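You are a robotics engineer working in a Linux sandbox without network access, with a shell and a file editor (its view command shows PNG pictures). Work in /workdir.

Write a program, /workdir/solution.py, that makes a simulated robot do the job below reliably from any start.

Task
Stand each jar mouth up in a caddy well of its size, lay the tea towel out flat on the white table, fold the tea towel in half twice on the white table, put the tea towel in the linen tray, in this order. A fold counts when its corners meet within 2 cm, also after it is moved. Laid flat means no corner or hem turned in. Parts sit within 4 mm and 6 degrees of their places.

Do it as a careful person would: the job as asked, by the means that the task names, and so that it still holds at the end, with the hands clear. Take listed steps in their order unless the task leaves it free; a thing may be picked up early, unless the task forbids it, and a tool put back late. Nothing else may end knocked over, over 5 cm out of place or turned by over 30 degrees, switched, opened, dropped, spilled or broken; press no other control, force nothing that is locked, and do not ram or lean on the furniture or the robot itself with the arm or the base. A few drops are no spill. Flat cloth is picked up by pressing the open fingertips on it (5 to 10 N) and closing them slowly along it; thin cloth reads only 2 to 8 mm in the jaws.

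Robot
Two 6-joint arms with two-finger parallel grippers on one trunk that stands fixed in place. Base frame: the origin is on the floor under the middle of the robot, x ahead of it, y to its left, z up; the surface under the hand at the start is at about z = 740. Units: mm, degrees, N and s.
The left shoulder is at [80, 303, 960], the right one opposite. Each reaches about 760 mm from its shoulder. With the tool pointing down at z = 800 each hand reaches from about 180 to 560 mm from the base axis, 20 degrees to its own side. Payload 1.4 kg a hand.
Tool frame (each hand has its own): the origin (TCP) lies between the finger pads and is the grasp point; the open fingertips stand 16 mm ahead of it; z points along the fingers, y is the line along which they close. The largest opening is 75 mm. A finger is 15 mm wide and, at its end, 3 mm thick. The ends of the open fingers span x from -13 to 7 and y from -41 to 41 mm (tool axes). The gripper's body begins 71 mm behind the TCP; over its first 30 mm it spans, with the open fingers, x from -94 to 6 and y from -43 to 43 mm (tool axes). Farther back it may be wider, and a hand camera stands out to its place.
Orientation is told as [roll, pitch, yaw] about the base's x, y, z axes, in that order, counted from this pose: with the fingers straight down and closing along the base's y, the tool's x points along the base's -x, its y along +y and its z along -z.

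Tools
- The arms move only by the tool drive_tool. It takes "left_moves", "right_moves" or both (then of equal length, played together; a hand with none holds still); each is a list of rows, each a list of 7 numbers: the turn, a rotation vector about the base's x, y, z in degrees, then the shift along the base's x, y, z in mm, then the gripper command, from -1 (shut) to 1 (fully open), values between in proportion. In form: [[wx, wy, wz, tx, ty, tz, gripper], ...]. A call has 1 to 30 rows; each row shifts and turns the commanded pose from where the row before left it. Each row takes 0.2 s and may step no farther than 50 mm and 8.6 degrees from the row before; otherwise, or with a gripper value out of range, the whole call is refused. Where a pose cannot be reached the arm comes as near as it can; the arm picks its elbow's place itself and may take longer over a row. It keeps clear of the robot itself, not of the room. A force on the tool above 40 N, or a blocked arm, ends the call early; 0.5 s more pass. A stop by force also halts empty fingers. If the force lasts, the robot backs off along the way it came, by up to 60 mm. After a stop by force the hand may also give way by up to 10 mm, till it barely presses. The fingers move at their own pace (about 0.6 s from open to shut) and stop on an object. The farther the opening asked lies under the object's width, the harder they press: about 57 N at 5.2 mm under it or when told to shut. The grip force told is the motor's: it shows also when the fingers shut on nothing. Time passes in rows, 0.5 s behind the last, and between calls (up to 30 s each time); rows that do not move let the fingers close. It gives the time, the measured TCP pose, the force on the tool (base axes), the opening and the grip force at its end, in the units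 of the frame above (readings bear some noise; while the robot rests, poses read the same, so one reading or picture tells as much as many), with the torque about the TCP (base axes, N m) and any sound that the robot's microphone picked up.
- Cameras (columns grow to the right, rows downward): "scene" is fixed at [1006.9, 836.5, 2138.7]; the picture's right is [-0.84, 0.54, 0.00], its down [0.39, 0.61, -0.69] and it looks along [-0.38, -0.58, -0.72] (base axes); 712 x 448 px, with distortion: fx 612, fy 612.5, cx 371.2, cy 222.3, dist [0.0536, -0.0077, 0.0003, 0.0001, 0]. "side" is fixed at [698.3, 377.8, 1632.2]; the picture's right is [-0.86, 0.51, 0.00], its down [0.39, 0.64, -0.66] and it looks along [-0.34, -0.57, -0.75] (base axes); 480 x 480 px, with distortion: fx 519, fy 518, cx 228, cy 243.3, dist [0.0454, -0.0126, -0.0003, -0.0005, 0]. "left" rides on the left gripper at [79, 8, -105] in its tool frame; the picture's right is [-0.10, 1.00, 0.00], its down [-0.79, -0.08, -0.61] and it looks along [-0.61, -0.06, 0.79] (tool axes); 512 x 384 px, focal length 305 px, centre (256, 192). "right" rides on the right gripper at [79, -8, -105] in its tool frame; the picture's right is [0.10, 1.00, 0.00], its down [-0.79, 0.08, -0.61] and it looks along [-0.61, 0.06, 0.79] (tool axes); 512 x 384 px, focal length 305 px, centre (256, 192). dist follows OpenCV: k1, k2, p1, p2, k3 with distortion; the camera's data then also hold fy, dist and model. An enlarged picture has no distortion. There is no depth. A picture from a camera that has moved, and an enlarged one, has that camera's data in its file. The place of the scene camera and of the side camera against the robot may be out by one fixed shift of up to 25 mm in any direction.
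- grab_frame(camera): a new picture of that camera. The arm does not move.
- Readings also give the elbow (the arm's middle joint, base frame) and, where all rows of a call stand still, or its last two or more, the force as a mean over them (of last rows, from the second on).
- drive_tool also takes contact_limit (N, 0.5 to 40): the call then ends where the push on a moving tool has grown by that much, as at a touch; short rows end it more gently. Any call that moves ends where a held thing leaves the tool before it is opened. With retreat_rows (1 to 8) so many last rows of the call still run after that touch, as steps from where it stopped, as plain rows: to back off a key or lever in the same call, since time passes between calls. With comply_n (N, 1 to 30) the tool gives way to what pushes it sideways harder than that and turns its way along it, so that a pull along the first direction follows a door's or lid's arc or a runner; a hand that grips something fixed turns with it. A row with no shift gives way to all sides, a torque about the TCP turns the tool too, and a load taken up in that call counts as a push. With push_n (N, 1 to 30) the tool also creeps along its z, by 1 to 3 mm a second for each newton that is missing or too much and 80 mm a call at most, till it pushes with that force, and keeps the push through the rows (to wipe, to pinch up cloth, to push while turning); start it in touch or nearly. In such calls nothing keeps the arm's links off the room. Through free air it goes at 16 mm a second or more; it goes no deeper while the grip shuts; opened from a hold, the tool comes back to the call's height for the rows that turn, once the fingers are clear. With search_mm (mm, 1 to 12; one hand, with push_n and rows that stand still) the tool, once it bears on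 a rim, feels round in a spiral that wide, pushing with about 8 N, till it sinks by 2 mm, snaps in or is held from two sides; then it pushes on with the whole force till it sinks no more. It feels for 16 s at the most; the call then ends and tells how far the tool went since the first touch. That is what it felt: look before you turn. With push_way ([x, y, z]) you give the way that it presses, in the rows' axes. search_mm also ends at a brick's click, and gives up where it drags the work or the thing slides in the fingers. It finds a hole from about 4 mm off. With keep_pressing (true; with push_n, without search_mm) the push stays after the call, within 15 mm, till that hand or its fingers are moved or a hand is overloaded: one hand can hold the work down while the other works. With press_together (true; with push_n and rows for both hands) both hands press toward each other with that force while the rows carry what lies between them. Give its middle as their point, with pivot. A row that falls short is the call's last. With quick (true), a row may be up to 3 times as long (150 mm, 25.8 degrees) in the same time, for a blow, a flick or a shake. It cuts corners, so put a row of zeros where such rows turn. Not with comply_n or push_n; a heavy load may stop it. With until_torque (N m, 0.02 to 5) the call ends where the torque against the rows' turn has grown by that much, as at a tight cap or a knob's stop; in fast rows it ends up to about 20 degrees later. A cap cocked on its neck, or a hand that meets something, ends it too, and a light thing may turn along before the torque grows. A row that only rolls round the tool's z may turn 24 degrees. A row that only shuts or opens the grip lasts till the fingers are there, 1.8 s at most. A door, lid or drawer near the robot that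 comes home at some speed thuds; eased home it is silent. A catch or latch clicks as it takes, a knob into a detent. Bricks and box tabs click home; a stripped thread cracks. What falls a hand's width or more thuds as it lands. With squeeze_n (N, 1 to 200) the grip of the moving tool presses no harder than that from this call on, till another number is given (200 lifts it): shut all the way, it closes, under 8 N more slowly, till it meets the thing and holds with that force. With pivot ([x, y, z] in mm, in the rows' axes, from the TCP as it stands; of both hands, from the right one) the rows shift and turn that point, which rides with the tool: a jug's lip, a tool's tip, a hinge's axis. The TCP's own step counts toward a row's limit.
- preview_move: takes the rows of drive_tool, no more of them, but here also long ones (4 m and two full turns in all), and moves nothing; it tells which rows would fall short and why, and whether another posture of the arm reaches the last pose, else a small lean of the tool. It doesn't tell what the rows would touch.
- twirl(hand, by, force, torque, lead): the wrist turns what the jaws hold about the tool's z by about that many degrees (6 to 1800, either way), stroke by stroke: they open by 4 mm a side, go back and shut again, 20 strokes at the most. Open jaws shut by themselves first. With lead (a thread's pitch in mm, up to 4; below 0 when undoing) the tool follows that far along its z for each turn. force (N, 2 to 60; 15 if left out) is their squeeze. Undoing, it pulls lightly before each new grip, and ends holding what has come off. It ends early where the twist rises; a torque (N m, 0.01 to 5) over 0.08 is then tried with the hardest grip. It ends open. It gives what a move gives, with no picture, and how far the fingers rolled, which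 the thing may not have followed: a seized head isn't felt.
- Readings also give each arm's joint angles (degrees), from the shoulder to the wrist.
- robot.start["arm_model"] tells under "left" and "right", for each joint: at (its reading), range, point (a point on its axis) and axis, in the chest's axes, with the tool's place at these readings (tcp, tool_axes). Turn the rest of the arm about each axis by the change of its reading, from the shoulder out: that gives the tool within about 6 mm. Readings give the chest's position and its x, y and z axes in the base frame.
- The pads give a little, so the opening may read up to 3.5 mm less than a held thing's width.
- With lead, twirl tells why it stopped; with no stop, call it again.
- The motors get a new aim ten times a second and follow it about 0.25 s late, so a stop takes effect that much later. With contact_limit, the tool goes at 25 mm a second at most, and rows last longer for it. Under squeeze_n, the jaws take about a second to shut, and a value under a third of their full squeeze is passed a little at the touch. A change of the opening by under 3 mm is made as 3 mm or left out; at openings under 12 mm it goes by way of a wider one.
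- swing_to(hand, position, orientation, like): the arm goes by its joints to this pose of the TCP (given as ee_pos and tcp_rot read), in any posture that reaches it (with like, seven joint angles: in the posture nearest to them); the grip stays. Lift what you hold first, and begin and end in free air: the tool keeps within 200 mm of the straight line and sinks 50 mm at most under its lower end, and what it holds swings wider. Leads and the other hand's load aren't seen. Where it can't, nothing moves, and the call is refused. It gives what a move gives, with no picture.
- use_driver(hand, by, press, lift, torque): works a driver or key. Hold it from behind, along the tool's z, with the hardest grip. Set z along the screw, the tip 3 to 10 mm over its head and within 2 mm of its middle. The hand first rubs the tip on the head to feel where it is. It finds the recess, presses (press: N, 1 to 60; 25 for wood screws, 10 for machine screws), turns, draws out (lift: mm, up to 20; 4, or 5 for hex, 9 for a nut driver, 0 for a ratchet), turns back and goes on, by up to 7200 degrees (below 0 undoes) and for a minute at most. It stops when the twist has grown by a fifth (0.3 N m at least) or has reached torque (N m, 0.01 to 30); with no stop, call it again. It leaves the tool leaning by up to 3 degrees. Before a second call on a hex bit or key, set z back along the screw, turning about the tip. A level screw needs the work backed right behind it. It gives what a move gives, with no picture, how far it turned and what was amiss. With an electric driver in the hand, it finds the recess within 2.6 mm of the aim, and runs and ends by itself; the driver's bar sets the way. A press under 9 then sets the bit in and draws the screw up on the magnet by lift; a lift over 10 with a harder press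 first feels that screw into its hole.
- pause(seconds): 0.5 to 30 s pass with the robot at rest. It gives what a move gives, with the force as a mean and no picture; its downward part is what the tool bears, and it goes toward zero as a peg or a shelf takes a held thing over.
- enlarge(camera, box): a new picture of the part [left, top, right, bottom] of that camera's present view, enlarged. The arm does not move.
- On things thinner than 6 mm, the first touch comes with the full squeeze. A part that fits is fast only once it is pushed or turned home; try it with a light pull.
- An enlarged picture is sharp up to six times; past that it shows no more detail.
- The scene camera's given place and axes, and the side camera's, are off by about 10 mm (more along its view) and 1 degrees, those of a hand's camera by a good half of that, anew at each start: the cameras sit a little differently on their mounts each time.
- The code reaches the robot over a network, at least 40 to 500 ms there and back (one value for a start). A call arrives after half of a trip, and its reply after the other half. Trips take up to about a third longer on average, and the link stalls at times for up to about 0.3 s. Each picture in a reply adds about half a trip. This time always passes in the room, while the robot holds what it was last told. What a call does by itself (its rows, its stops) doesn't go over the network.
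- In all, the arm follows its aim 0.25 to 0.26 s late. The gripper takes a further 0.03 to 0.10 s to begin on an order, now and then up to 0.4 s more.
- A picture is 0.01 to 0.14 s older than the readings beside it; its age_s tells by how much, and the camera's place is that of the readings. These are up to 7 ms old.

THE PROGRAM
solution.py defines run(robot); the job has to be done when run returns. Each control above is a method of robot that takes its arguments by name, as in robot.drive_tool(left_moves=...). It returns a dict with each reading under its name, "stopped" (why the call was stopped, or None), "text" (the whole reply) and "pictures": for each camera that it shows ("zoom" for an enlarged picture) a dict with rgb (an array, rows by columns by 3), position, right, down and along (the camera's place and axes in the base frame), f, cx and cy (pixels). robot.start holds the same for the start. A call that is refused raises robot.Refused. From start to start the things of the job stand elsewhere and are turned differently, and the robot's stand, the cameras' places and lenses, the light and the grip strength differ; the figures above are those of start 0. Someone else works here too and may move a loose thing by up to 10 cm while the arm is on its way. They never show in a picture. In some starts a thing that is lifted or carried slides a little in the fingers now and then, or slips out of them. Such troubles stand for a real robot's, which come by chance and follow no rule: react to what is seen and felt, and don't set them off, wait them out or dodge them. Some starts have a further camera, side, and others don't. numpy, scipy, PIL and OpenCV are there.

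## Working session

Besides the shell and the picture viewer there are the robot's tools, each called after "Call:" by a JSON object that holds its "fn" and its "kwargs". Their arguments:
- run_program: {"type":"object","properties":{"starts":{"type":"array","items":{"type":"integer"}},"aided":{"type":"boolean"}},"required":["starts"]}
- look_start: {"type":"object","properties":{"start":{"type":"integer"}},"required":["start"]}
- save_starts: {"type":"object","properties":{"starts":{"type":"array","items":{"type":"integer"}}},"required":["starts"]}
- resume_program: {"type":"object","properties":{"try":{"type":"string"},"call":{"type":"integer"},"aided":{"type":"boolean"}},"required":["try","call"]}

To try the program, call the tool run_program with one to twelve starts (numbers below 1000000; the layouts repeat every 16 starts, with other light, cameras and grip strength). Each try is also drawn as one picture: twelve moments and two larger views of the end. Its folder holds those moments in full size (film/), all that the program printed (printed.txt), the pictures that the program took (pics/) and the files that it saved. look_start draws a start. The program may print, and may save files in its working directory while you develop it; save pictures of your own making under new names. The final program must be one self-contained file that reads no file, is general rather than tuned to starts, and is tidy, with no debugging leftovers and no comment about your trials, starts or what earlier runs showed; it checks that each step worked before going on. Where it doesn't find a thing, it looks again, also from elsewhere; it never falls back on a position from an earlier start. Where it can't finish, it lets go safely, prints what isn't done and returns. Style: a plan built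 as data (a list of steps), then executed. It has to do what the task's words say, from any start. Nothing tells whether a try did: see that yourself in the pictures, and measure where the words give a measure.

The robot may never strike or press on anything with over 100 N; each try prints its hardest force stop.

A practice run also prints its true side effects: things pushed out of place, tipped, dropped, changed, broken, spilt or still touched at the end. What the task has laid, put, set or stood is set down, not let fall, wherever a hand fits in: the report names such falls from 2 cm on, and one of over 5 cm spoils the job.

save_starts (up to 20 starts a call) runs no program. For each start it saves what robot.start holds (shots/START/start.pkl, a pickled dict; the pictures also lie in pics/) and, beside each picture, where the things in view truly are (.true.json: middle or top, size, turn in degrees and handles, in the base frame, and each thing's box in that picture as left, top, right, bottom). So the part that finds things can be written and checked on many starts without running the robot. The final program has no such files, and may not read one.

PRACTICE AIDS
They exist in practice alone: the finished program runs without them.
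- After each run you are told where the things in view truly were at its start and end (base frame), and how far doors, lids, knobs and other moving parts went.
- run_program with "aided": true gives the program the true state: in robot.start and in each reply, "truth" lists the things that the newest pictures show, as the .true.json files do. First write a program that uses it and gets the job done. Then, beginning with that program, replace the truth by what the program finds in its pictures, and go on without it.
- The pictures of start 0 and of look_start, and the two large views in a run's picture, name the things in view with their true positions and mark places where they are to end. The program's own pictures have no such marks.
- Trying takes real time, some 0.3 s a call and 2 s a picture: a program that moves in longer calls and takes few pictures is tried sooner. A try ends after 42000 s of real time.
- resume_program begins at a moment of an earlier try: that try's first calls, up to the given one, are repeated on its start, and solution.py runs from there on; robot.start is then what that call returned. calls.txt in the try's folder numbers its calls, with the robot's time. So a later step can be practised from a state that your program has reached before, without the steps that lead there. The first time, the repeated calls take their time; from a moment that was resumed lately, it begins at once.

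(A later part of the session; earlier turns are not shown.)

```bash
cd /workdir
cat > /tmp/e.py <<'E'
import sys; sys.path.insert(0,'/workdir/dev')
from ed import *
sub('00_head.py',('from scipy.spatial import KDTree\n','from scipy.ndimage import gaussian_filter1d, median_filter\nfrom scipy.spatial import KDTree\n'))
sub('70_towel_see.py',('380.0, 300.0','388.0, 310.0'))
between('70_towel_see.py','class Towel:','    def tips(self):','''def cloth_and_bare(room, grid, view):
    """The cells in which a view shows the towel, and those in which it shows that the towel is not."""
    shown = grid.shown(view, CLOTH_Z) & ~shaded_cells(grid, view.position, room.caddy, SAFE_HEIGHT)
    blue = blue_cells(grid, view, shown & (room.table.outside(grid.points) < 10))
    return blue, cv2.erode(np.uint8(shown), disc(3)) & (1 - blue)


def evenly_spaced(ring):
    ring = np.vstack([ring, ring[0]])
    way = np.concatenate([[0], np.cumsum(norm(np.diff(ring, axis=0)))])
    return resample(ring, way, np.arange(0, way[-1] + 1e-6, OUTLINE_STEP))


def with_pale_border(outline, views):
    """The outline of the blue, widened as far as the stripes that cross it go on."""
    def smooth(values, length):
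        return gaussian_filter1d(values, length / OUTLINE_STEP, axis=0, mode="wrap")

    outline, offsets = smooth(outline, 3), np.arange(-5.0, 14)
    normals = left_of(unit(np.roll(outline, 3, axis=0) - np.roll(outline, -3, axis=0)))
    points = at_height(outline[:, None] + offsets[:, None] * normals[:, None], CLOTH_Z)
    echo = np.zeros(points.shape[:2])
    for view in views:
        red = sample(np.where(view.unhidden(), np.log(view.rgb[..., 0] + np.float32(20)), np.nan), view.project(points))
        stripes = red - smooth(red, 10)
        echo += np.where(np.isfinite(stripes).all(axis=1, keepdims=True), stripes * stripes[:, :1], 0)
    echo = smooth(echo, 14)
    border = np.minimum.accumulate(echo > 0.3 * echo[:, :1], axis=1).sum(axis=1) + offsets[0] - 1
    return evenly_spaced(outline + median_filter(np.maximum(border, 0), 21, mode="wrap")[:, None] * normals)


class Towel:
    """The towel's outline on the table, anticlockwise: where some view shows it and none shows bare table."""

    def __init__(self, room, views):
        self.room, self.views, self.grid = room, views, Grid(room.table.middle, 560, 2)
        grid = self.grid
        cloth, bare = np.max([cloth_and_bare(room, grid, view) for view in views], axis=0)
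        blue = cv2.morphologyEx(cv2.morphologyEx(cloth & (1 - bare), cv2.MORPH_OPEN, disc(1)), cv2.MORPH_CLOSE, disc(7))
        contours, _ = cv2.findContours(blue, cv2.RETR_EXTERNAL, cv2.CHAIN_APPROX_NONE)
        contour = max(contours, key=cv2.contourArea, default=np.zeros((1, 1, 2), np.int32))[::-1, 0]
        self.share_seen = cv2.dilate(bare, disc(5))[contour[:, 1], contour[:, 0]].mean()
        self.outline = with_pale_border(evenly_spaced(at_height(grid.to_room(contour), TABLE_Z)), views)
        self.area = cv2.contourArea(np.float32(self.outline[:, :2]))
        self.mask = cv2.fillPoly(0 * blue, [np.rint(grid.to_cells(self.outline)).astype(np.int32)], 1)
        self.points = at_height(grid.points[self.mask > 0], TABLE_Z)
        self.middle, self.footprint = self.points.mean(axis=0), grid.points[::7, ::7][self.mask[::7, ::7] > 0]

    def depth(self, points):
        """How far points lie inside the outline."""
        inside = cv2.distanceTransform(self.mask, cv2.DIST_L2, 5)
        return self.grid.cell * sample(inside, self.grid.to_cells(points), 0)

    def has_moved(self, view):
        """Whether a view shows bare table where the towel was, or, if that lay flat, cloth beside it."""
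        cloth, bare = cloth_and_bare(self.room, self.grid, view)
        beside = 1 - cv2.dilate(self.mask, disc(14 if self.raggedness < 15 else 60))
        return (bare & cv2.erode(self.mask, disc(11)) | cloth & beside & cv2.dilate(self.mask, disc(40))).sum() > 200

    @property
    def size(self):
        """The width and the length."""
        return np.sort(side_lengths(self.corners).reshape(2, 2).mean(axis=0))

    @property
    def raggedness(self):
        """How far the outline strays from the four-sided figure that fits it."""
        sides = np.linspace(self.corners, np.roll(self.corners, -1, axis=0), 80).reshape(-1, 1, 3)
        distances = norm(sides - self.outline)
        return max(distances.min(axis=0).max(), distances.min(axis=1).max())

''')
sub('70_towel_see.py',('    def corners(self):','    @cached_property\n    def corners(self):'),(', in_tray=False):','):'),('Towel(room, views, in_tray)','Towel(room, views)'),
('def evenly_spaced','''def side_lengths(corners):
    return norm(np.roll(corners, -1, axis=0) - corners)


def evenly_spaced'''))
sub('00_head.py',('import cache','import cache, cached_property'))
sub('74_towel_steps.py',('''def side_lengths(corners):
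    return norm(np.roll(corners, -1, axis=0) - corners)


''',''))
sub('/workdir/dev/tw.py',('tw.corners()','tw.corners'))
E
python3 /tmp/e.py; python3 build.py x_r3.py; ls runs/01[2-8]_start9/*.pk runs/010_start{9,2,11}/t*.pk | tr '\n' ' '; cat > dev/t33.py <<'E'
"""re-run Towel on the views before saved states: t33.py RUN tag..."""
from lg import *
from sol import *
import types,time
from mont import mont
exec(open('dev/jr.py').read()); exec(open('dev/tw.py').read())
def towel_at(run,tag,V={}):
    st,known=pickle.load(open(f'runs/{run}/{tag}.pk','rb')); n=int(tag[1:4])
    if V.get('run')!=run: V.clear(); V.update(logviews(run,pickle.load(open(f'runs/{run}/{tag}.pk','rb'))[0])); V['run']=run
    ks=sorted(k for k in V if k!='run' and n-6<k<=n); rb=types.SimpleNamespace(known=known)
    return st,Towel(st.room,[V[k] for k in ks]),towel_truth(st,rb),known
if __name__=='__main__':
    ims=[]
    for a in sys.argv[1:]:
        run,tag=a.split(':'); st,tw,c,known=towel_at(run,tag); q=tw.corners
        print(a,len(tw.views),'area %.2f'%(tw.area/TOWEL_AREA),side_lengths(q).round(),'true',side_lengths(c).round(),'err',(q[norm(q[:,None,:2]-c[:,:2]).argmin(0)]-c)[:,:2].round().tolist(),'rag %.0f'%tw.raggedness,known['tea towel'].get('lies_open'),[int(tw.has_moved(v)) for v in tw.views])
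        draw_towel(st,tw,'/tmp/x.png',c); ims.append(cv2.imread('/tmp/x.png'))
    mont(ims,3,'view/a.png',449)
E
```

```text
2622 lines
runs/010_start11/t216.pk runs/010_start11/t234.pk runs/010_start11/t253.pk runs/010_start11/t272.pk runs/010_start11/t289.pk runs/010_start2/t187.pk runs/010_start2/t205.pk runs/010_start2/t223.pk runs/010_start2/t241.pk runs/010_start2/t263.pk runs/010_start9/t209.pk runs/010_start9/t228.pk runs/010_start9/t250.pk runs/010_start9/t270.pk runs/010_start9/t292.pk runs/012_start9/flat.pk runs/012_start9/log.pk runs/013_start9/log.pk runs/014_start9/log.pk runs/014_start9/t035.pk runs/014_start9/t064.pk runs/014_start9/t089.pk runs/014_start9/t114.pk runs/015_start9/log.pk runs/015_start9/t032.pk runs/016_start9/log.pk runs/016_start9/t035.pk runs/017_start9/log.pk runs/017_start9/t030.pk runs/017_start9/t071.pk runs/017_start9/t113.pk runs/018_start9/log.pk runs/018_start9/t030.pk runs/018_start9/t073.pk runs/018_start9/t113.pk 
```

```bash
cd /workdir; python3 dev/t33.py 014_start9:t035 014_start9:t064 017_start9:t030 017_start9:t071 017_start9:t113 010_start2:t223
```

```text
014_start9:t035 4 area 0.99 [305. 391. 313. 380.] true [381. 306. 348. 296.] err [[-5.0, -1.0], [5.0, 9.0], [-2.0, 11.0], [-16.0, -22.0]] rag 16 0.96 [0, 0, 0, 0]
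014_start9:t064 4 area 1.00 [311. 383. 308. 393.] true [373. 302. 375. 299.] err [[-8.0, -6.0], [2.0, 3.0], [-4.0, -0.0], [-22.0, -15.0]] rag 12 0.98 [0, 0, 0, 0]
017_start9:t030 4 area 0.97 [301. 397. 314. 372.] true [385. 308. 327. 281.] err [[-5.0, -3.0], [5.0, 8.0], [-0.0, 13.0], [-31.0, -31.0]] rag 34 0.97 [0, 0, 0, 0]
017_start9:t071 4 area 0.48 [155. 382. 154. 378.] true [389.   8. 370.  23.] err [[-16.0, 16.0], [-9.0, 4.0], [-2.0, -0.0], [-14.0, -7.0]] rag 13 0.5 [0, 0, 0, 0]
017_start9:t113 4 area 0.27 [282. 191. 282. 191.] true [275. 114.  46. 207.] err [[13.0, 3.0], [-25.0, 63.0], [-68.0, -4.0], [-56.0, 41.0]] rag 99 0.31 [0, 0, 0, 0]
010_start2:t223 4 area 0.36 [345. 181. 345. 181.] true [162. 165. 183. 215.] err [[-94.0, 141.0], [-66.0, -54.0], [93.0, -148.0], [32.0, 2.0]] rag 95 0.4 [0, 0, 0, 0]
```

View /workdir/view/a.png

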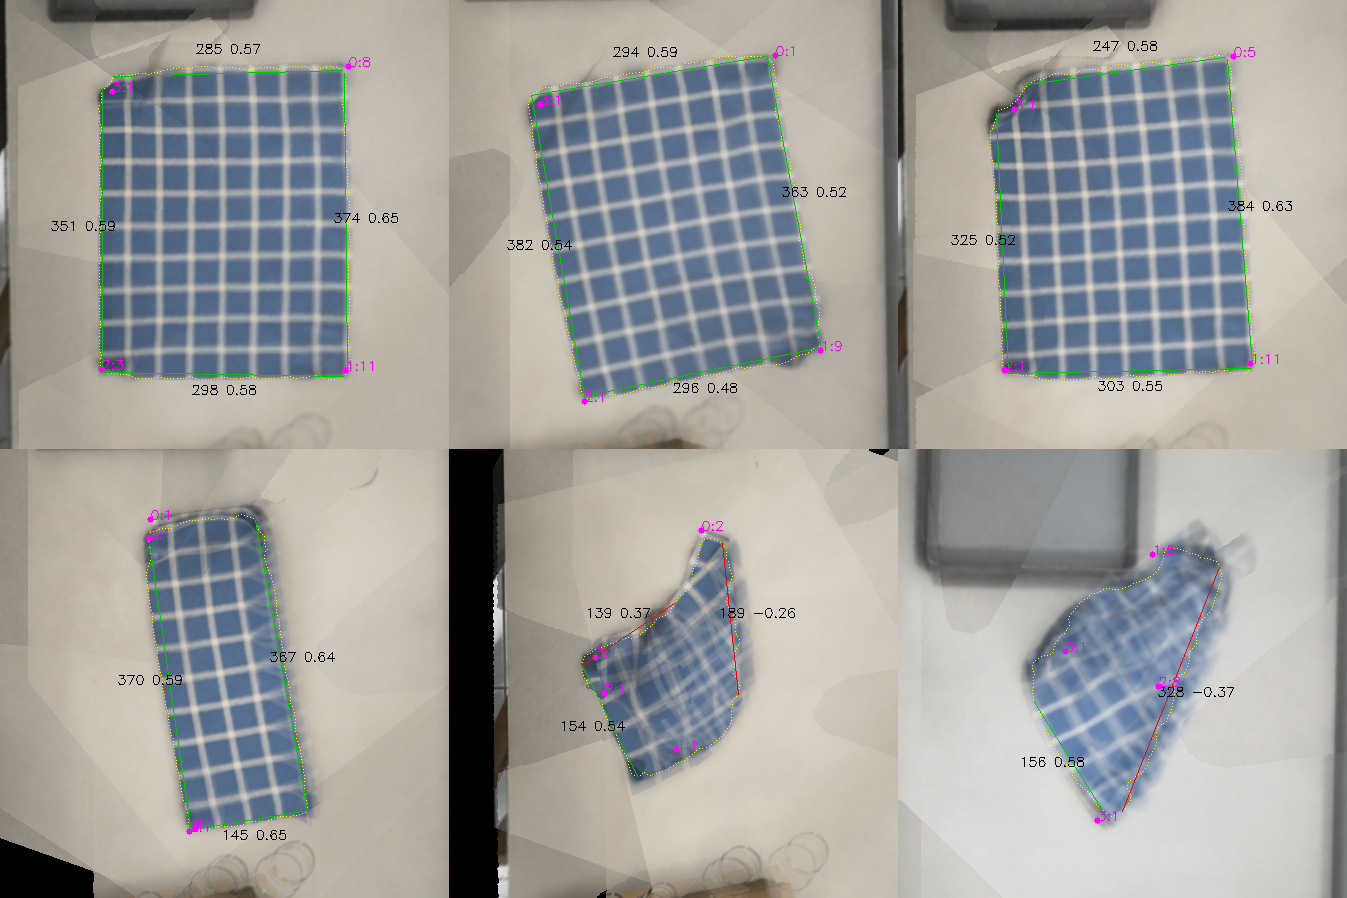

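```bash
cd /workdir
cat > /tmp/e.py <<'E'
import sys; sys.path.insert(0,'/workdir/dev')
from ed import *
between('72_towel_haul.py','    `strictness` tells','@dataclass\nclass Pull','''    `strictness` tells how much the direction in which they close matters, `within` how much the
    place does. They let go with their tips at the height `drop`.
    """
    opening: float
    lead: float
    strictness: float
    within: float
    drop: float


# With one finger beside the cloth a pinch takes all layers; with both on it, the top one alone.
CORNER_PINCH, TIP_PINCH, EDGE_PINCH = Pinch(50, 25, 3, 6, 28), Pinch(54, 27, 0.5, 10, 28), Pinch(50, 25, 6, 3, 20)
PEELING_PINCH, CREASE_PINCH = Pinch(42, 0, 3, 4, 25), Pinch(46, 0, 6, 2.5, 13)


''')
sub('72_towel_haul.py',('HOVER, NEAR = 70.0, 20.0','HOVER, NEAR, PINCH_FORCE = 70.0, 20.0, 4.0'),('self.kind.force + 1.5','PINCH_FORCE + 1.5'),
('''            usable &= margin > 0
            if other in self.paths and usable.any():
''','''            usable &= margin > 0
            if not usable.any():
                return np.inf, None
            if other in self.paths:
'''),
('''            if costs[pull.arm] > 1e3 or len(self.paths) == len(pulls) and self.mutual_gap > 20:
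                break
        self.cost = sum(costs.values()) + 1e3 * (self.mutual_gap < 8)
''','''            self.cost = sum(costs.values())
            if self.cost > 1e3 or len(self.paths) == len(pulls) and self.mutual_gap > 20:
                return
        self.cost += 1e3 * (self.mutual_gap < 8)
'''),
('''    def check_hold(self):
        if min(arm.width for arm in self.paths) < 0.4:
            raise Trouble("the fingers do not hold the towel")

    def approach(self):
''','''    def approach(self, towel):
'''),
('''            station.travel(arm, path[0])
''','''            station.travel(arm, path[0], rest=2)
        if any(towel.has_moved(station.look(station.cameras[arm.name])) for arm in self.paths):
            raise Trouble("the tea towel has been moved")
'''),
('''        self.rig.follow({arm: path[first:last + 1] for arm, path in self.paths.items()}, speed, rest=2)
        self.check_hold()
''','''        """Follows a part of the paths; cloth that slips from one hand in the air is still laid down by the other."""
        parts = {arm: path[first:last + 1] for arm, path in self.paths.items()}
        try:
            self.rig.follow(parts, speed, rest=2)
        except Slip:
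            reached = first + sum(norm(part - arm.joints) for arm, part in parts.items()).argmin()
            if reached < 2.5 * SUBSTEPS:
                raise
            self.advance(reached, last, speed)
'''),
('''    def run(self):
        self.approach()''','''    def run(self, towel):
        self.approach(towel)'''))
s=open('/workdir/src/74_towel_steps.py').read(); i=s.index('GRIP_ALONG, GRIP_INWARD')
open('/workdir/src/74_towel_steps.py','w').write(s[:i]+'''GRIP_ALONG, GRIP_INWARD, DRAG = 31.0, 13.0, 45.0


def reach_cost(room, arm, points):
    """Roughly how awkward it is for a hand to work at some points."""
    radius = norm((points - arm.base)[..., :2])
    free = [room.free_space(at_height(points, z)) - needed for z, needed in ((TABLE_Z + 50, 25), (TRUNK_BOTTOM, 35))]
    return 3 * np.exp(-np.min([*free, (660 - radius) / 4, (radius - 190) / 2], axis=0).clip(min=-200) / 15)


def best_places(station, outline, reaches, next_grips, count=5):
    """Poses (cost, middle, axes) for a shape on the table: clear of all else, and handy for the arms.

    The outline, the points that each arm has to reach and two points, if any, that the hands are to
    take afterwards are given in the shape's own axes.
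    """
    room, axes = station.room, turn_about(2, np.arange(0, 360, 10) * DEG)
    middles = table_points(room.table, 20)
    middles = middles[room.open_table(middles) > 70]

    def placed(points):
        return middles[:, None, None] + at_height(points, 0.0) @ np.swapaxes(axes, 1, 2)

    costs = 3 * np.exp((12 - room.open_table(placed(outline)).min(axis=-1)) / 15)
    costs += sum(reach_cost(room, arm, placed(points)).sum(axis=-1) for arm, points in reaches.items())
    if next_grips:
        left, right = (reach_cost(room, arm, placed(next_grips)) for arm in station.arms)
        costs += (left + right[..., ::-1]).min(axis=-1)
    for _ in range(count if len(middles) else 0):
        spot, turn = np.unravel_index(costs.argmin(), costs.shape)
        yield costs[spot, turn], middles[spot], axes[turn]
        costs[np.outer(norm(middles - middles[spot]) < 50, axes[:, :, 0] @ axes[turn, :, 0] > 0.9)] = np.inf


def laying_track(start, end, way, hang, drop, hurdle=0.0):
    """Lifts cloth that hangs this far clear of the table, halts there, then trails it down along `way`."""
    top = end - (hang + DRAG) * way + (hang + 20 + hurdle) * UP
    rise = np.array([[0.02, 0.12], [0.22, 0.45], [0.58, 0.8], [1, 1], [1, 1]])
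    descent = np.array([[hang, hang - 22], [0.68 * hang, 0.63 * hang + 0.2 * drop],
                        [0.36 * hang, 0.32 * hang + 0.5 * drop], [22, drop + 14], [0, drop]])
    return np.vstack([start, start + (top - start) * rise[:, [0, 0, 1]], end + descent @ [-way, UP]])


def laying_pulls(arms, grips, outwards, along, track, way, span=None):
    """The pulls that take a held line along a track and turn it across `way`, and what the turn costs."""
    places, turn = (grips - grips.mean(axis=0)) @ along, wrap(bearing(left_of(way)) - bearing(along))
    parted = places * span / np.ptp(places) if span else places
    turns, is_past_top = np.interp(np.arange(len(track)), [1, TOP], [0, turn]), np.arange(len(track)) > TOP
    line = heading(bearing(along) + turns)
    pulls = [Pull(arm, track + line * np.where(is_past_top, late, early)[:, None], bearing(outward) + turns,
                  12 * way + 6 * np.sign(late) * line[-1] + 10 * UP)
             for arm, outward, early, late in zip(arms, outwards, places, parted)]
    return pulls, abs(turn) + np.exp(5 * (line @ unit(arms[0].base - arms[-1].base)).max())


def lays(station, grips, outwards, along, size, kind, span=None):
    """Ways to pinch the towel at some points, lift it and lay it on the table with the held line leading.

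    The cloth comes to lie left of that line, which runs `along`, and is expected to have this size,
    along the line and across it. With a `span`, two hands pull it taut and part by that much at most.
    """
    half, hang, options = np.array(size[::-1]) / 2, size[1] - GRIP_INWARD, []
    outline = rectangle_outline(half + [DRAG / 2, 0], 0, 40, None, 0).points - [DRAG / 2, 0, 0]
    next_grips = [(x, 0) for x in (half[0] - 15, 15 - half[0]) if size[0] > size[1] or len(grips) == 1]
    for arms in itertools.permutations(station.arms, len(grips)):
        reaches = {arm: [(x, side * (span or np.ptp(grips @ along))) for x in (half[0], -half[0], 20 - half[0] - DRAG)]
                   for arm, side in zip(arms, (-0.5, 0.5))}
        picking = sum(reach_cost(station.room, arm, grip) for arm, grip in zip(arms, grips))
        for placing, middle, axes in best_places(station, outline, reaches, next_grips):
            way = axes[:, 0]
            track = laying_track(grips.mean(axis=0), middle + (hang - half[0]) * way, way, hang, kind.drop)
            pulls, turning = laying_pulls(arms, grips, outwards, along, track, way, span)
            options.append((picking + placing + turning, pulls, kind, bool(span)))
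    return options


def corner_grip(towel, end, along, inward):
    """Where to pinch the corner from which a hem runs `along`."""
    x, y = np.array([along, inward]) @ (towel.points - end).T
    across = y[(abs(x - GRIP_ALONG) < 8) & (y > -25)].min(initial=25) + GRIP_INWARD
    return end + across * inward + along * (x[(abs(y - across) < 6) & (x > -25)].min(initial=25) + GRIP_ALONG)


def hem_spreads(station, towel, start, end, kind):
    along = unit(end - start)
    grips = np.array([corner_grip(towel, point, way * along, left_of(along)) for point, way in ((start, 1), (end, -1))])
    size = (TOWEL_LENGTH, TOWEL_WIDTH) if norm(end - start) > TOWEL_WIDTH + 15 else (TOWEL_WIDTH, TOWEL_LENGTH)
    return lays(station, grips, (-along, along), unit(grips[1] - grips[0]), size, kind, size[0] - 2 * GRIP_ALONG + 25)


def tip_spreads(station, towel, tips, kind):
    """Ways to stretch the towel between two of its tips or, by one tip, to bring it within reach of both hands."""
    outwards = np.array([unit(tip - towel.points[norm(towel.points - tip) < 70].mean(axis=0)) for tip in tips])
    grips = tips - (GRIP_ALONG + 5) * outwards
    if len(tips) == 1:
        return lays(station, grips, outwards, left_of(outwards[0]), (TOWEL_WIDTH / 2, TOWEL_LENGTH), kind)
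    return [option for order in ([0, 1], [1, 0]) for option in lays(
        station, grips[order], outwards[order], unit(grips[order[1]] - grips[order[0]]),
        (TOWEL_LENGTH + 50, TOWEL_WIDTH), kind, TOWEL_LENGTH + 45)]


def spreads(station, towel, held, peeling):
    """Lists of ways to open the towel, the most promising first; none takes it just where it was last held."""
    def is_new(*points):
        return any(norm(held - point).min(initial=1e3) > 75 for point in points)

    for hem in sorted(towel.hems(), key=lambda hem: hem.flaw):
        if hem.alignment > 0.28 and 220 < norm(hem.end - hem.start) < 1.05 * TOWEL_LENGTH and is_new(hem.start, hem.end):
            yield hem_spreads(station, towel, hem.start, hem.end, PEELING_PINCH if peeling else CORNER_PINCH)
    pairs = sorted(itertools.combinations(towel.tips(), 2), key=lambda pair: -norm(pair[0] - pair[1]))
    for tips in [pair for pair in pairs if is_new(*pair)][:3] + [[tip] for tip in towel.tips()]:
        yield tip_spreads(station, towel, np.array(tips), PEELING_PINCH if peeling else TIP_PINCH)


def folds(station, towel, is_single):
    """Ways to halve the towel's length: lifted along its middle line, it hangs and lies down folded."""
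    options, (width, length) = [], towel.size
    for side in np.argsort(side_lengths(towel.corners))[:2]:
        first, second, third, fourth = np.roll(towel.corners, -side, axis=0)
        ends = np.array([first + fourth, second + third]) / 2
        along = unit(ends[1] - ends[0])
        inset, outwards, kind = ((GRIP_INWARD + 3, [left_of(along)] * 2, CREASE_PINCH) if is_single else
                                 (GRIP_ALONG, [-along, along], EDGE_PINCH))
        options += lays(station, ends + np.outer([inset, -inset], along), outwards, along, (width, length / 2), kind)
    return options


def stowings(station, towel, closed_side):
    """Ways to lay the folded towel in the tray with one hand, by the middle of the crease on one side."""
    room, options = station.room, []
    middles = (towel.corners + np.roll(towel.corners, -1, axis=0)) / 2
    edge = middles[(unit(middles - towel.middle) @ closed_side).argmax()]
    outward, half = unit(edge - middles.mean(axis=0)), norm(edge - middles.mean(axis=0))
    grip = edge - GRIP_ALONG * outward + (room.tray.outside(edge) < 0) * (TRAY_FLOOR - TABLE_Z) * UP
    for arm, quarter in itertools.product(station.arms, range(4)):
        way = heading(room.tray.place[2] + quarter * np.pi / 2)
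        end = at_height(room.tray.middle, TRAY_FLOOR) + (half - GRIP_ALONG) * way
        track = laying_track(grip, end, way, 2 * half - GRIP_ALONG, EDGE_PINCH.drop, TRAY_TOP - TABLE_Z)
        pulls, turning = laying_pulls([arm], grip[None], [outward], left_of(outward), track, way)
        options.append((reach_cost(room, arm, track[[0, TOP, -1]]).sum() + turning + 4 * (quarter % 2 == 0), pulls, EDGE_PINCH))
    return options


@dataclass
class Shape:
    """The least and the greatest width and length of an oblong, and how ragged it may be."""
    least: tuple
    most: tuple
    raggedness: float

    def fits(self, towel):
        return (towel.size > self.least).all() and (towel.size < self.most).all() and towel.raggedness < self.raggedness


FLAT = Shape((295, 372), (325, 402), 13)
HALVED = Shape((170, 290), (205, 325), 18)
QUARTERED = Shape((125, 165), (170, 210), 22)


class TowelWork:
    """The steps with the towel. After each haul it is looked at anew."""

    def __init__(self, station):
        self.station, self.towel = station, None
        self.held, self.leading_side = np.zeros((0, 3)), None

    def haul(self, choices):
        """Carries out the best haul from the first list of ways that has a feasible one."""
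        station = self.station
        haul = next(filter(None, (best_haul(station, options) for options in choices)), None)
        if not haul:
            raise Trouble("the tea towel is out of reach")
        try:
            haul.run(self.towel)
            self.held = at_height([pull.track[-1] for pull in haul.pulls], TABLE_Z)
            self.leading_side = unit(at_height(sum(pull.sweep for pull in haul.pulls), 0.0))
            near = np.vstack([np.linspace(pull.track[TOP:], haul.pulls[0].track[TOP:], 6) for pull in haul.pulls])
            near = surroundings(near, 45)
        except Trouble:
            station.let_go()
            self.held, near = np.zeros((0, 3)), None
        self.towel = see_towel(station, near)

    def spread(self):
        self.towel = self.towel or see_towel(self.station, self.station.room.towel)
        best_area = self.towel.area if len(self.held) else 0.0
        for _ in range(10):
            if FLAT.fits(self.towel):
                return
            peeling = self.towel.area < min(1.05 * best_area, 0.7 * TOWEL_AREA)
            best_area = 0.0 if peeling else self.towel.area
            self.haul(spreads(self.station, self.towel, self.held, peeling))
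        if not FLAT.fits(self.towel):
            raise Trouble("the tea towel does not come to lie flat")

    def fold(self, before, after):
        for _ in range(4):
            if before.fits(self.towel):
                self.haul([folds(self.station, self.towel, before is FLAT)])
        if not after.fits(self.towel):
            raise Trouble("the corners of the fold do not meet")

    def stow(self):
        station, room = self.station, self.station.room
        for _ in range(4):
            locate_tray(station, station.overlook(station.arms, room.tray.middle + square_steps(240, 60)))
            self.haul([stowings(station, self.towel, self.leading_side)])
            locate_tray(station, self.towel.views)
            if not QUARTERED.fits(self.towel):
                raise Trouble("the folds have come apart")
            if room.tray.outside(self.towel.outline).max() < 0:
                return
        raise Trouble("the tea towel does not lie within the tray")


''')
open('/workdir/src/80_plan.py','w').write('''# ---------------------------------------------------------------------------------------- the plan

@dataclass
class Step:
    """A part of the job. If it fails and has tries left, the work goes on `back` steps before it."""
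    aim: str
    action: Callable
    tries: int = 1
    back: int = 0


def make_plan(station):
    towel = TowelWork(station)
    return [
        Step("find the things on the table", partial(survey, station), tries=3),
        Step("stand the jars in the caddy", partial(stand_jars, station)),
        Step("lay the tea towel out flat", towel.spread, tries=2),
        Step("fold the tea towel in half", partial(towel.fold, FLAT, HALVED), tries=4, back=1),
        Step("fold the tea towel in half again", partial(towel.fold, HALVED, QUARTERED), tries=3, back=2),
        Step("put the tea towel in the linen tray", towel.stow, tries=3, back=3),
        Step("take the hands clear", station.park, tries=2),
    ]


def run(robot):
    station = Station(robot)
    plan, done = make_plan(station), 0
    while done < len(plan):
        step = plan[done]
        try:
            step.action()
            done += 1
        except (Trouble, ValueError, IndexError, cv2.error) as trouble:
            step.tries -= 1
            with suppress(Trouble):
                station.let_go()
                station.park()
            if not step.tries:
                print(f"Not done: {'; '.join(step.aim for step in plan[done:-1] or plan[-1:])} ({trouble}).")
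                return
            done -= step.back
''')
sub('00_head.py',('from dataclasses import dataclass\nfrom functools import cache, cached_property\n','from collections.abc import Callable\nfrom contextlib import suppress\nfrom dataclasses import dataclass\nfrom functools import cache, cached_property, partial\n'))
sub('70_towel_see.py',('class Towel:','''@dataclass
class Hem:
    """A straight stretch of the outline; `flaw` tells by how much it is unlike a whole side of the towel."""
    start: np.ndarray
    end: np.ndarray
    alignment: float
    flaw: float


class Towel:'''),('''        """The ends of the straight stretches of the outline that run along the check, the longest first."""''','''        """The straight stretches of the outline, with how well each runs along the check."""'''),
('''            hems.append((start, start + length * along, alignment))
''','''            overhang = np.ptp(np.append(x[y < 60], [0, length])) - length
            shortfall = min(abs(length + 8 - side) for side in (TOWEL_WIDTH, TOWEL_LENGTH))
            hems.append(Hem(start, start + length * along, alignment, overhang + shortfall))
'''))
sub('50_station.py',('''        self.rig, self.room = Rig(robot), Room()
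''','''        self.rig, self.random = Rig(robot), np.random.default_rng(0)
'''),('''        self.fixed = [camera''','''        self.forget()

    def forget(self):
        """Drops all that has been learnt of the room and the cameras."""
        self.room = Room()
        self.fixed = [camera'''),('''        self.random = np.random.default_rng(0)

''','\n'))
sub('35_calib.py',('''        self.sightings, self.fingertips = [], {}
        self.solve()''','''        self.sightings, self.fingertips = [], {}
        self.solve()'''))
sub('55_survey.py',('def survey(station):\n','def survey(station):\n    station.forget()\n'))
sub('/workdir/dev/tw.py',('    for a,b,al in tw.hems():\n','    for a,b,al in [(h.start,h.end,h.alignment) for h in tw.hems()]:\n'))
E
python3 /tmp/e.py; python3 build.py; cat > dev/t34.py <<'E'
"""offline feasibility of the whole towel sequence per layout"""
from t14 import *
def poly_towel(st,P):
    t=Towel.__new__(Towel); t.grid=g=Grid(st.room.table.middle,560,2); t.outline=evenly_spaced(at_height(P,740.)); t.mask=cv2.fillPoly(np.zeros(g.points.shape[:2],np.uint8),[np.rint(g.to_cells(t.outline)).astype(np.int32)],1)
    t.points=at_height(g.points[t.mask>0],740.); t.middle=t.points.mean(0); return t
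def frame(h):
    e=at_height(np.mean([p.track[-1] for p in h.pulls],0),740.); w=unit(at_height(sum(p.sweep for p in h.pulls),0.)); return e,w,left_of(w)
def rect(st,h,a,d):
    e,w,l=frame(h); e=e+13*w; return poly_towel(st,[e-l*a/2,e+l*a/2,e+l*a/2-w*d,e-l*a/2-w*d])
def show(n,h,t):
    if not h: print('  ',n,'NONE %.0fs'%(time.time()-t)); return
    e,w,l=frame(h); ang=[]
    for p in h.pulls:
        T=p.arm.forward(h.paths[p.arm][SUBSTEPS])[1]; ang.append('%s:l%.0f t%.0f'%(p.arm.name[0],np.arccos(-T[2,2])/DEG,wrap(bearing(T[:,1])-p.outward[0],np.pi)/DEG))
    print('  ',n,'c%.0f g%.0f'%(h.cost,min(h.mutual_gap,999)),e[:2].astype(int),'w%.0f turn%.0f'%(bearing(w)/DEG,(h.pulls[0].outward[-1]-h.pulls[0].outward[0])/DEG),*ang,'%.0fs'%(time.time()-t)); return h
if __name__=='__main__':
  for s in map(int,sys.argv[1:]):
    st=fake_station(s); st.room.jars=[Jar(kind_for(w),well_foot(st.room.caddy,w),w) for w in range(4)]; print(s,st.room.tray.place[:2],round(st.room.tray.place[2]/DEG))
    c=at_height([t for t in truth.things(s) if t['name']=='tea towel'][0]['own_corners'],740.); l=left_of(unit(c[3]-c[1])); m=(c[1]+c[3])/2
    tw=poly_towel(st,[c[1],m-70*l,c[3],m+70*l]); t=time.time(); h=show('tips',best_haul(st,tip_spreads(st,tw,c[[1,3]],TIP_PINCH)),t)
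    if not h:
        t=time.time(); h=show('fetch',best_haul(st,tip_spreads(st,tw,c[[1]],TIP_PINCH)) or best_haul(st,tip_spreads(st,tw,c[[3]],TIP_PINCH)),t); e,w,l=frame(h); P=np.array([e+30*w,e-170*w+70*l,e-370*w,e-170*w-70*l]); tw=poly_towel(st,P); t=time.time(); h=show('tips',best_haul(st,tip_spreads(st,tw,P[[0,2]],TIP_PINCH)),t)
        if not h: continue
    e,w,l=frame(h); P=np.array([e+l*y-w*x for x,y in((0,-245),(0,245),(240,55),(198,0),(240,-55))]); tw=poly_towel(st,P)
    t=time.time(); h=show('hem',best_haul(st,hem_spreads(st,tw,P[1],P[2],CORNER_PINCH)) or best_haul(st,hem_spreads(st,tw,P[4],P[0],CORNER_PINCH)),t)
    if not h: continue
    tw=rect(st,h,310,388); t=time.time(); h=show('fold1',best_haul(st,folds(st,tw,True)),t)
    if not h: continue
    tw=rect(st,h,310,190); t=time.time(); h=show('fold2',best_haul(st,folds(st,tw,False)),t)
    if not h: continue
    tw=rect(st,h,190,150); t=time.time(); h=show('tray',best_haul(st,stowings(st,tw,frame(h)[1])),t)
E
(python3 dev/t34.py 2 3 7 11 > /tmp/a.txt 2>&1 &  python3 dev/t34.py 13 0 15 9 > /tmp/b.txt 2>&1; wait); cat /tmp/a.txt /tmp/b.txt
```

```text
2646 lines
2 [ 392. -355.] 0
   tips c2 g64 [614  25] w0 turn37 r:l10 t0 l:l30 t-0 6s
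   hem c8 g94 [251   5] w180 turn52 l:l30 t-15 r:l10 t0 5s
   fold1 c1 g86 [515  25] w0 turn0 r:l10 t0 l:l10 t0 7s
   fold2 c3 g35 [352 129] w90 turn0 l:l20 t0 r:l30 t0 6s
   tray c1 g999 [ 392 -311] w90 turn0 r:l10 t-0 1s
3 [ 442. -355.] 0
   tips c3 g55 [624  45] w0 turn15 r:l10 t0 l:l20 t-0 8s
   hem c6 g73 [281   5] w180 turn-52 l:l20 t0 r:l30 t0 10s
   fold1 c1 g88 [526  25] w0 turn0 r:l10 t-0 l:l10 t0 7s
   fold2 c3 g40 [402 129] w90 turn0 l:l30 t0 r:l30 t0 6s
   tray c1 g999 [ 442 -311] w90 turn0 r:l30 t-0 1s
7 [ 392. -405.] 0
   tips c3 g40 [614 -25] w0 turn51 r:l10 t0 l:l40 t0 9s
   hem c7 g69 [251  -4] w180 turn52 l:l30 t-0 r:l20 t0 5s
   fold1 c1 g86 [515 -25] w0 turn0 r:l10 t0 l:l10 t0 6s
   fold2 c3 g35 [352  39] w90 turn0 r:l20 t0 l:l30 t0 5s
   tray c1 g999 [ 392 -360] w90 turn-0 r:l0 t-0 2s
11 [442. -55.] 0
   tips c6 g119 [280 285] w180 turn2 l:l10 t-0 r:l30 t0 6s
   hem c10 g93 [700 193] w-10 turn42 r:l10 t0 l:l10 t0 4s
   fold1 c4 g69 [298 245] w180 turn10 l:l0 t0 r:l30 t0 7s
   fold2 c3 g38 [382 269] w90 turn0 l:l10 t0 r:l30 t0 6s
   tray c1 g999 [442 -10] w90 turn-0 l:l10 t-0 2s
13 [  61. -564.] -45
   tips NONE 5s
   fetch c1 g999 [ 386 -113] w90 turn66 r:l10 t-0 5s
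   tips c7 g55 [ 608 -209] w30 turn30 r:l10 t0 l:l10 t-0 8s
   hem c13 g75 [ 304 -411] w-140 turn62 l:l40 t15 r:l20 t0 5s
   fold1 c2 g49 [ 482 -131] w50 turn10 r:l10 t0 l:l20 t0 5s
   fold2 c3 g32 [470 -89] w50 turn90 r:l10 t0 l:l30 t-0 6s
   tray NONE 2s
0 [  26. -528.] -45
   tips NONE 9s
   fetch c3 g999 [ 365 -511] w-90 turn73 r:l30 t0 3s
   tips c9 g215 [ 197 -305] w170 turn-10 l:l20 t-15 r:l20 t0 9s
   hem c9 g31 [ 566 -163] w50 turn8 r:l10 t0 l:l40 t0 8s
   fold1 c2 g49 [ 475 -124] w50 turn-0 r:l20 t0 l:l30 t0 6s
   fold2 c3 g38 [301 -76] w140 turn0 l:l30 t0 r:l10 t0 5s
   tray NONE 2s
15 [ 292. -455.] 0
   tips c3 g51 [614 -75] w0 turn36 r:l10 t0 l:l10 t0 7s
   hem c8 g75 [231   5] w180 turn52 l:l40 t-0 r:l20 t0 5s
   fold1 c1 g33 [494 -20] w10 turn10 r:l0 t0 l:l0 t0 8s
   fold2 c3 g36 [352 109] w90 turn-10 l:l20 t0 r:l30 t0 7s
   tray c1 g999 [ 292 -410] w90 turn-0 r:l10 t-0 2s
9 [ 342. -355.] 0
   tips c2 g55 [604  44] w0 turn30 r:l10 t0 l:l10 t-0 8s
   hem c6 g44 [382 266] w90 turn-38 l:l20 t-0 r:l10 t0 5s
   fold1 NONE 50s
```

```bash
cd /workdir; cat > /tmp/e.py <<'E'
import sys; sys.path.insert(0,'/workdir/dev')
from ed import *
sub('74_towel_steps.py',('def best_places(station, outline, reaches, next_grips, count=5):','def best_places(station, outline, reaches, next_grips, facing, count=5):'),
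('''    take afterwards are given in the shape's own axes.''','''    take afterwards are given in the shape's own axes, which now have the heading `facing`.'''),
('''.min(axis=-1)) / 15)
''','''.min(axis=-1)) / 15)
    costs += 1.5 * wrap(bearing(axes[..., 0]) - facing) ** 2
'''),
('''    """The pulls that take a held line along a track and turn it across `way`, and what the turn costs."""
    places, turn = (grips - grips.mean(axis=0)) @ along, wrap(bearing(left_of(way)) - bearing(along))
''','''    """The pulls that take a held line along a track and turn it across `way`, and a cost for crossed arms."""
    track, swivel = round_shoulder(arms[0], track) if len(arms) == 1 else (track, 0.0)
    places, turn = (grips - grips.mean(axis=0)) @ along, swivel + wrap(bearing(left_of(way)) - bearing(along) - swivel)
'''),('return pulls, abs(turn) + np.exp','return pulls, np.exp'),
('def laying_pulls','''def round_shoulder(arm, track):
    """The track with its rise bent round an arm's shoulder, and the angle by which the arm swivels."""
    ends, track = at_height(track[[0, TOP]] - arm.base, 0.0), track.copy()
    swivels, radii = (np.interp([0.28, 0.62], (0, 1), values) for values in (bearing(ends), norm(ends)))
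    track[2:TOP] = at_height(arm.base + heading(swivels) * np.maximum(radii, 390)[:, None], track[2:TOP, 2] + 30)
    return track, np.diff(bearing(ends))[0]


def laying_pulls'''),
('''pulls, turning = laying_pulls(arms''','pulls, crossing = laying_pulls(arms'),('placing + turning','placing + crossing'),
('pulls, turning = laying_pulls([arm]','pulls, _ = laying_pulls([arm]'),(' + turning + 4',' + 4'))
E
python3 /tmp/e.py; python3 build.py; (python3 dev/t34.py 13 0 11 > /tmp/a.txt 2>&1 &  python3 dev/t34.py 9 5 6 12 > /tmp/b.txt 2>&1; wait); cat /tmp/a.txt /tmp/b.txt
```

```text
2656 lines
13 [  61. -564.] -45
Traceback (most recent call last):
  File "/workdir/dev/t34.py", line 20, in <module>
    tw=poly_towel(st,[c[1],m-70*l,c[3],m+70*l]); t=time.time(); h=show('tips',best_haul(st,tip_spreads(st,tw,c[[1,3]],TIP_PINCH)),t)
                                                                                           ~~~~~~~~~~~^^^^^^^^^^^^^^^^^^^^^^^^^^
  File "/workdir/dev/sol.py", line 2496, in tip_spreads
    return [option for order in ([0, 1], [1, 0]) for option in lays(
                                                               ~~~~^
  File "/workdir/dev/sol.py", line 2468, in lays
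    for placing, middle, axes in best_places(station, outline, reaches, next_grips):
                                 ~~~~~~~~~~~^^^^^^^^^^^^^^^^^^^^^^^^^^^^^^^^^^^^^^^
TypeError: best_places() missing 1 required positional argument: 'facing'
9 [ 342. -355.] 0
Traceback (most recent call last):
  File "/workdir/dev/t34.py", line 20, in <module>
    tw=poly_towel(st,[c[1],m-70*l,c[3],m+70*l]); t=time.time(); h=show('tips',best_haul(st,tip_spreads(st,tw,c[[1,3]],TIP_PINCH)),t)
                                                                                           ~~~~~~~~~~~^^^^^^^^^^^^^^^^^^^^^^^^^^
  File "/workdir/dev/sol.py", line 2496, in tip_spreads
    return [option for order in ([0, 1], [1, 0]) for option in lays(
                                                               ~~~~^
  File "/workdir/dev/sol.py", line 2468, in lays
    for placing, middle, axes in best_places(station, outline, reaches, next_grips):
                                 ~~~~~~~~~~~^^^^^^^^^^^^^^^^^^^^^^^^^^^^^^^^^^^^^^^
TypeError: best_places() missing 1 required positional argument: 'facing'
```

```bash
cd /workdir; sed -i 's/in best_places(station, outline, reaches, next_grips):/in best_places(station, outline, reaches, next_grips, bearing(along) - np.pi \/ 2):/' src/74_towel_steps.py; python3 build.py; (python3 dev/t34.py 13 0 11 > /tmp/a.txt 2>&1 &  python3 dev/t34.py 9 5 6 12 > /tmp/b.txt 2>&1; wait); cat /tmp/a.txt /tmp/b.txt | cut -c1-150
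```

```text
2656 lines
13 [  61. -564.] -45
   tips NONE 8s
   fetch c1 g999 [ 434 -110] w70 turn46 r:l10 t-0 6s
   tips c7 g54 [ 608 -209] w30 turn50 r:l0 t-15 l:l20 t-0 7s
   hem c13 g75 [ 304 -411] w-140 turn62 l:l40 t15 r:l20 t0 6s
   fold1 c2 g49 [ 482 -131] w50 turn10 r:l10 t0 l:l20 t0 8s
   fold2 c2 g52 [ 507 -181] w0 turn40 r:l0 t0 l:l30 t-0 8s
   tray c1 g999 [  92 -532] w45 turn45 r:l0 t0 2s
0 [  26. -528.] -45
   tips NONE 9s
   fetch c3 g999 [ 333 -537] w-100 turn63 r:l30 t0 3s
   tips c9 g185 [ 197 -305] w170 turn-0 l:l30 t-15 r:l20 t0 10s
   hem c9 g31 [ 566 -163] w50 turn8 r:l10 t0 l:l40 t0 9s
   fold1 c2 g49 [ 475 -124] w50 turn-0 r:l20 t0 l:l30 t0 8s
   fold2 c3 g38 [301 -76] w140 turn0 l:l30 t0 r:l10 t0 7s
   tray c3 g999 [  57 -496] w45 turn-95 r:l0 t0 2s
11 [442. -55.] 0
   tips c6 g119 [280 285] w180 turn2 l:l10 t-0 r:l30 t0 9s
   hem c10 g93 [700 193] w-10 turn42 r:l10 t0 l:l10 t0 5s
   fold1 c4 g69 [298 245] w180 turn10 l:l0 t0 r:l30 t0 8s
   fold2 c3 g38 [382 269] w90 turn0 l:l10 t0 r:l30 t0 8s
   tray c1 g999 [442 -10] w90 turn-0 l:l10 t-0 1s
9 [ 342. -355.] 0
   tips c2 g56 [601  20] w-10 turn20 r:l10 t0 l:l10 t-0 9s
   hem c7 g44 [382 266] w90 turn-28 l:l40 t-0 r:l20 t0 5s
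   fold1 c27 g26 [387 207] w100 turn10 l:l10 t-15 r:l30 t-15 51s
   fold2 c2 g40 [445  16] w10 turn0 r:l10 t0 l:l10 t-0 8s
   tray c1 g999 [ 342 -398] w-90 turn-100 r:l10 t-0 1s
5 [ 392. -455.] 0
   tips c3 g46 [614 -74] w0 turn40 r:l20 t0 l:l40 t-0 9s
   hem c11 g66 [251   5] w180 turn52 l:l20 t30 r:l20 t0 6s
   fold1 c1 g40 [515 -35] w0 turn0 r:l10 t0 l:l10 t0 8s
   fold2 c3 g34 [352  49] w90 turn0 r:l20 t0 l:l30 t0 8s
   tray c1 g999 [ 392 -411] w90 turn0 r:l10 t-0 2s
6 [ 392. -405.] 0
   tips c2 g36 [614 -25] w0 turn1 r:l10 t0 l:l10 t-0 9s
   hem c7 g72 [251  -4] w180 turn52 l:l20 t0 r:l20 t0 6s
   fold1 c1 g86 [515 -25] w0 turn0 r:l10 t0 l:l10 t0 8s
   fold2 c3 g35 [352  39] w90 turn0 r:l20 t0 l:l30 t0 8s
   tray c1 g999 [ 392 -360] w90 turn-0 r:l10 t-0 2s
12 [ 342. -355.] 0
   tips c2 g50 [604  25] w0 turn34 r:l0 t0 l:l10 t0 9s
   hem c7 g98 [261   5] w180 turn52 l:l20 t-0 r:l10 t0 5s
   fold1 c1 g84 [506  25] w0 turn0 r:l10 t0 l:l10 t0 8s
   fold2 c5 g38 [330 128] w100 turn10 l:l20 t0 r:l30 t-0 8s
   tray c1 g999 [ 342 -311] w90 turn-10 r:l10 t0 1s
```

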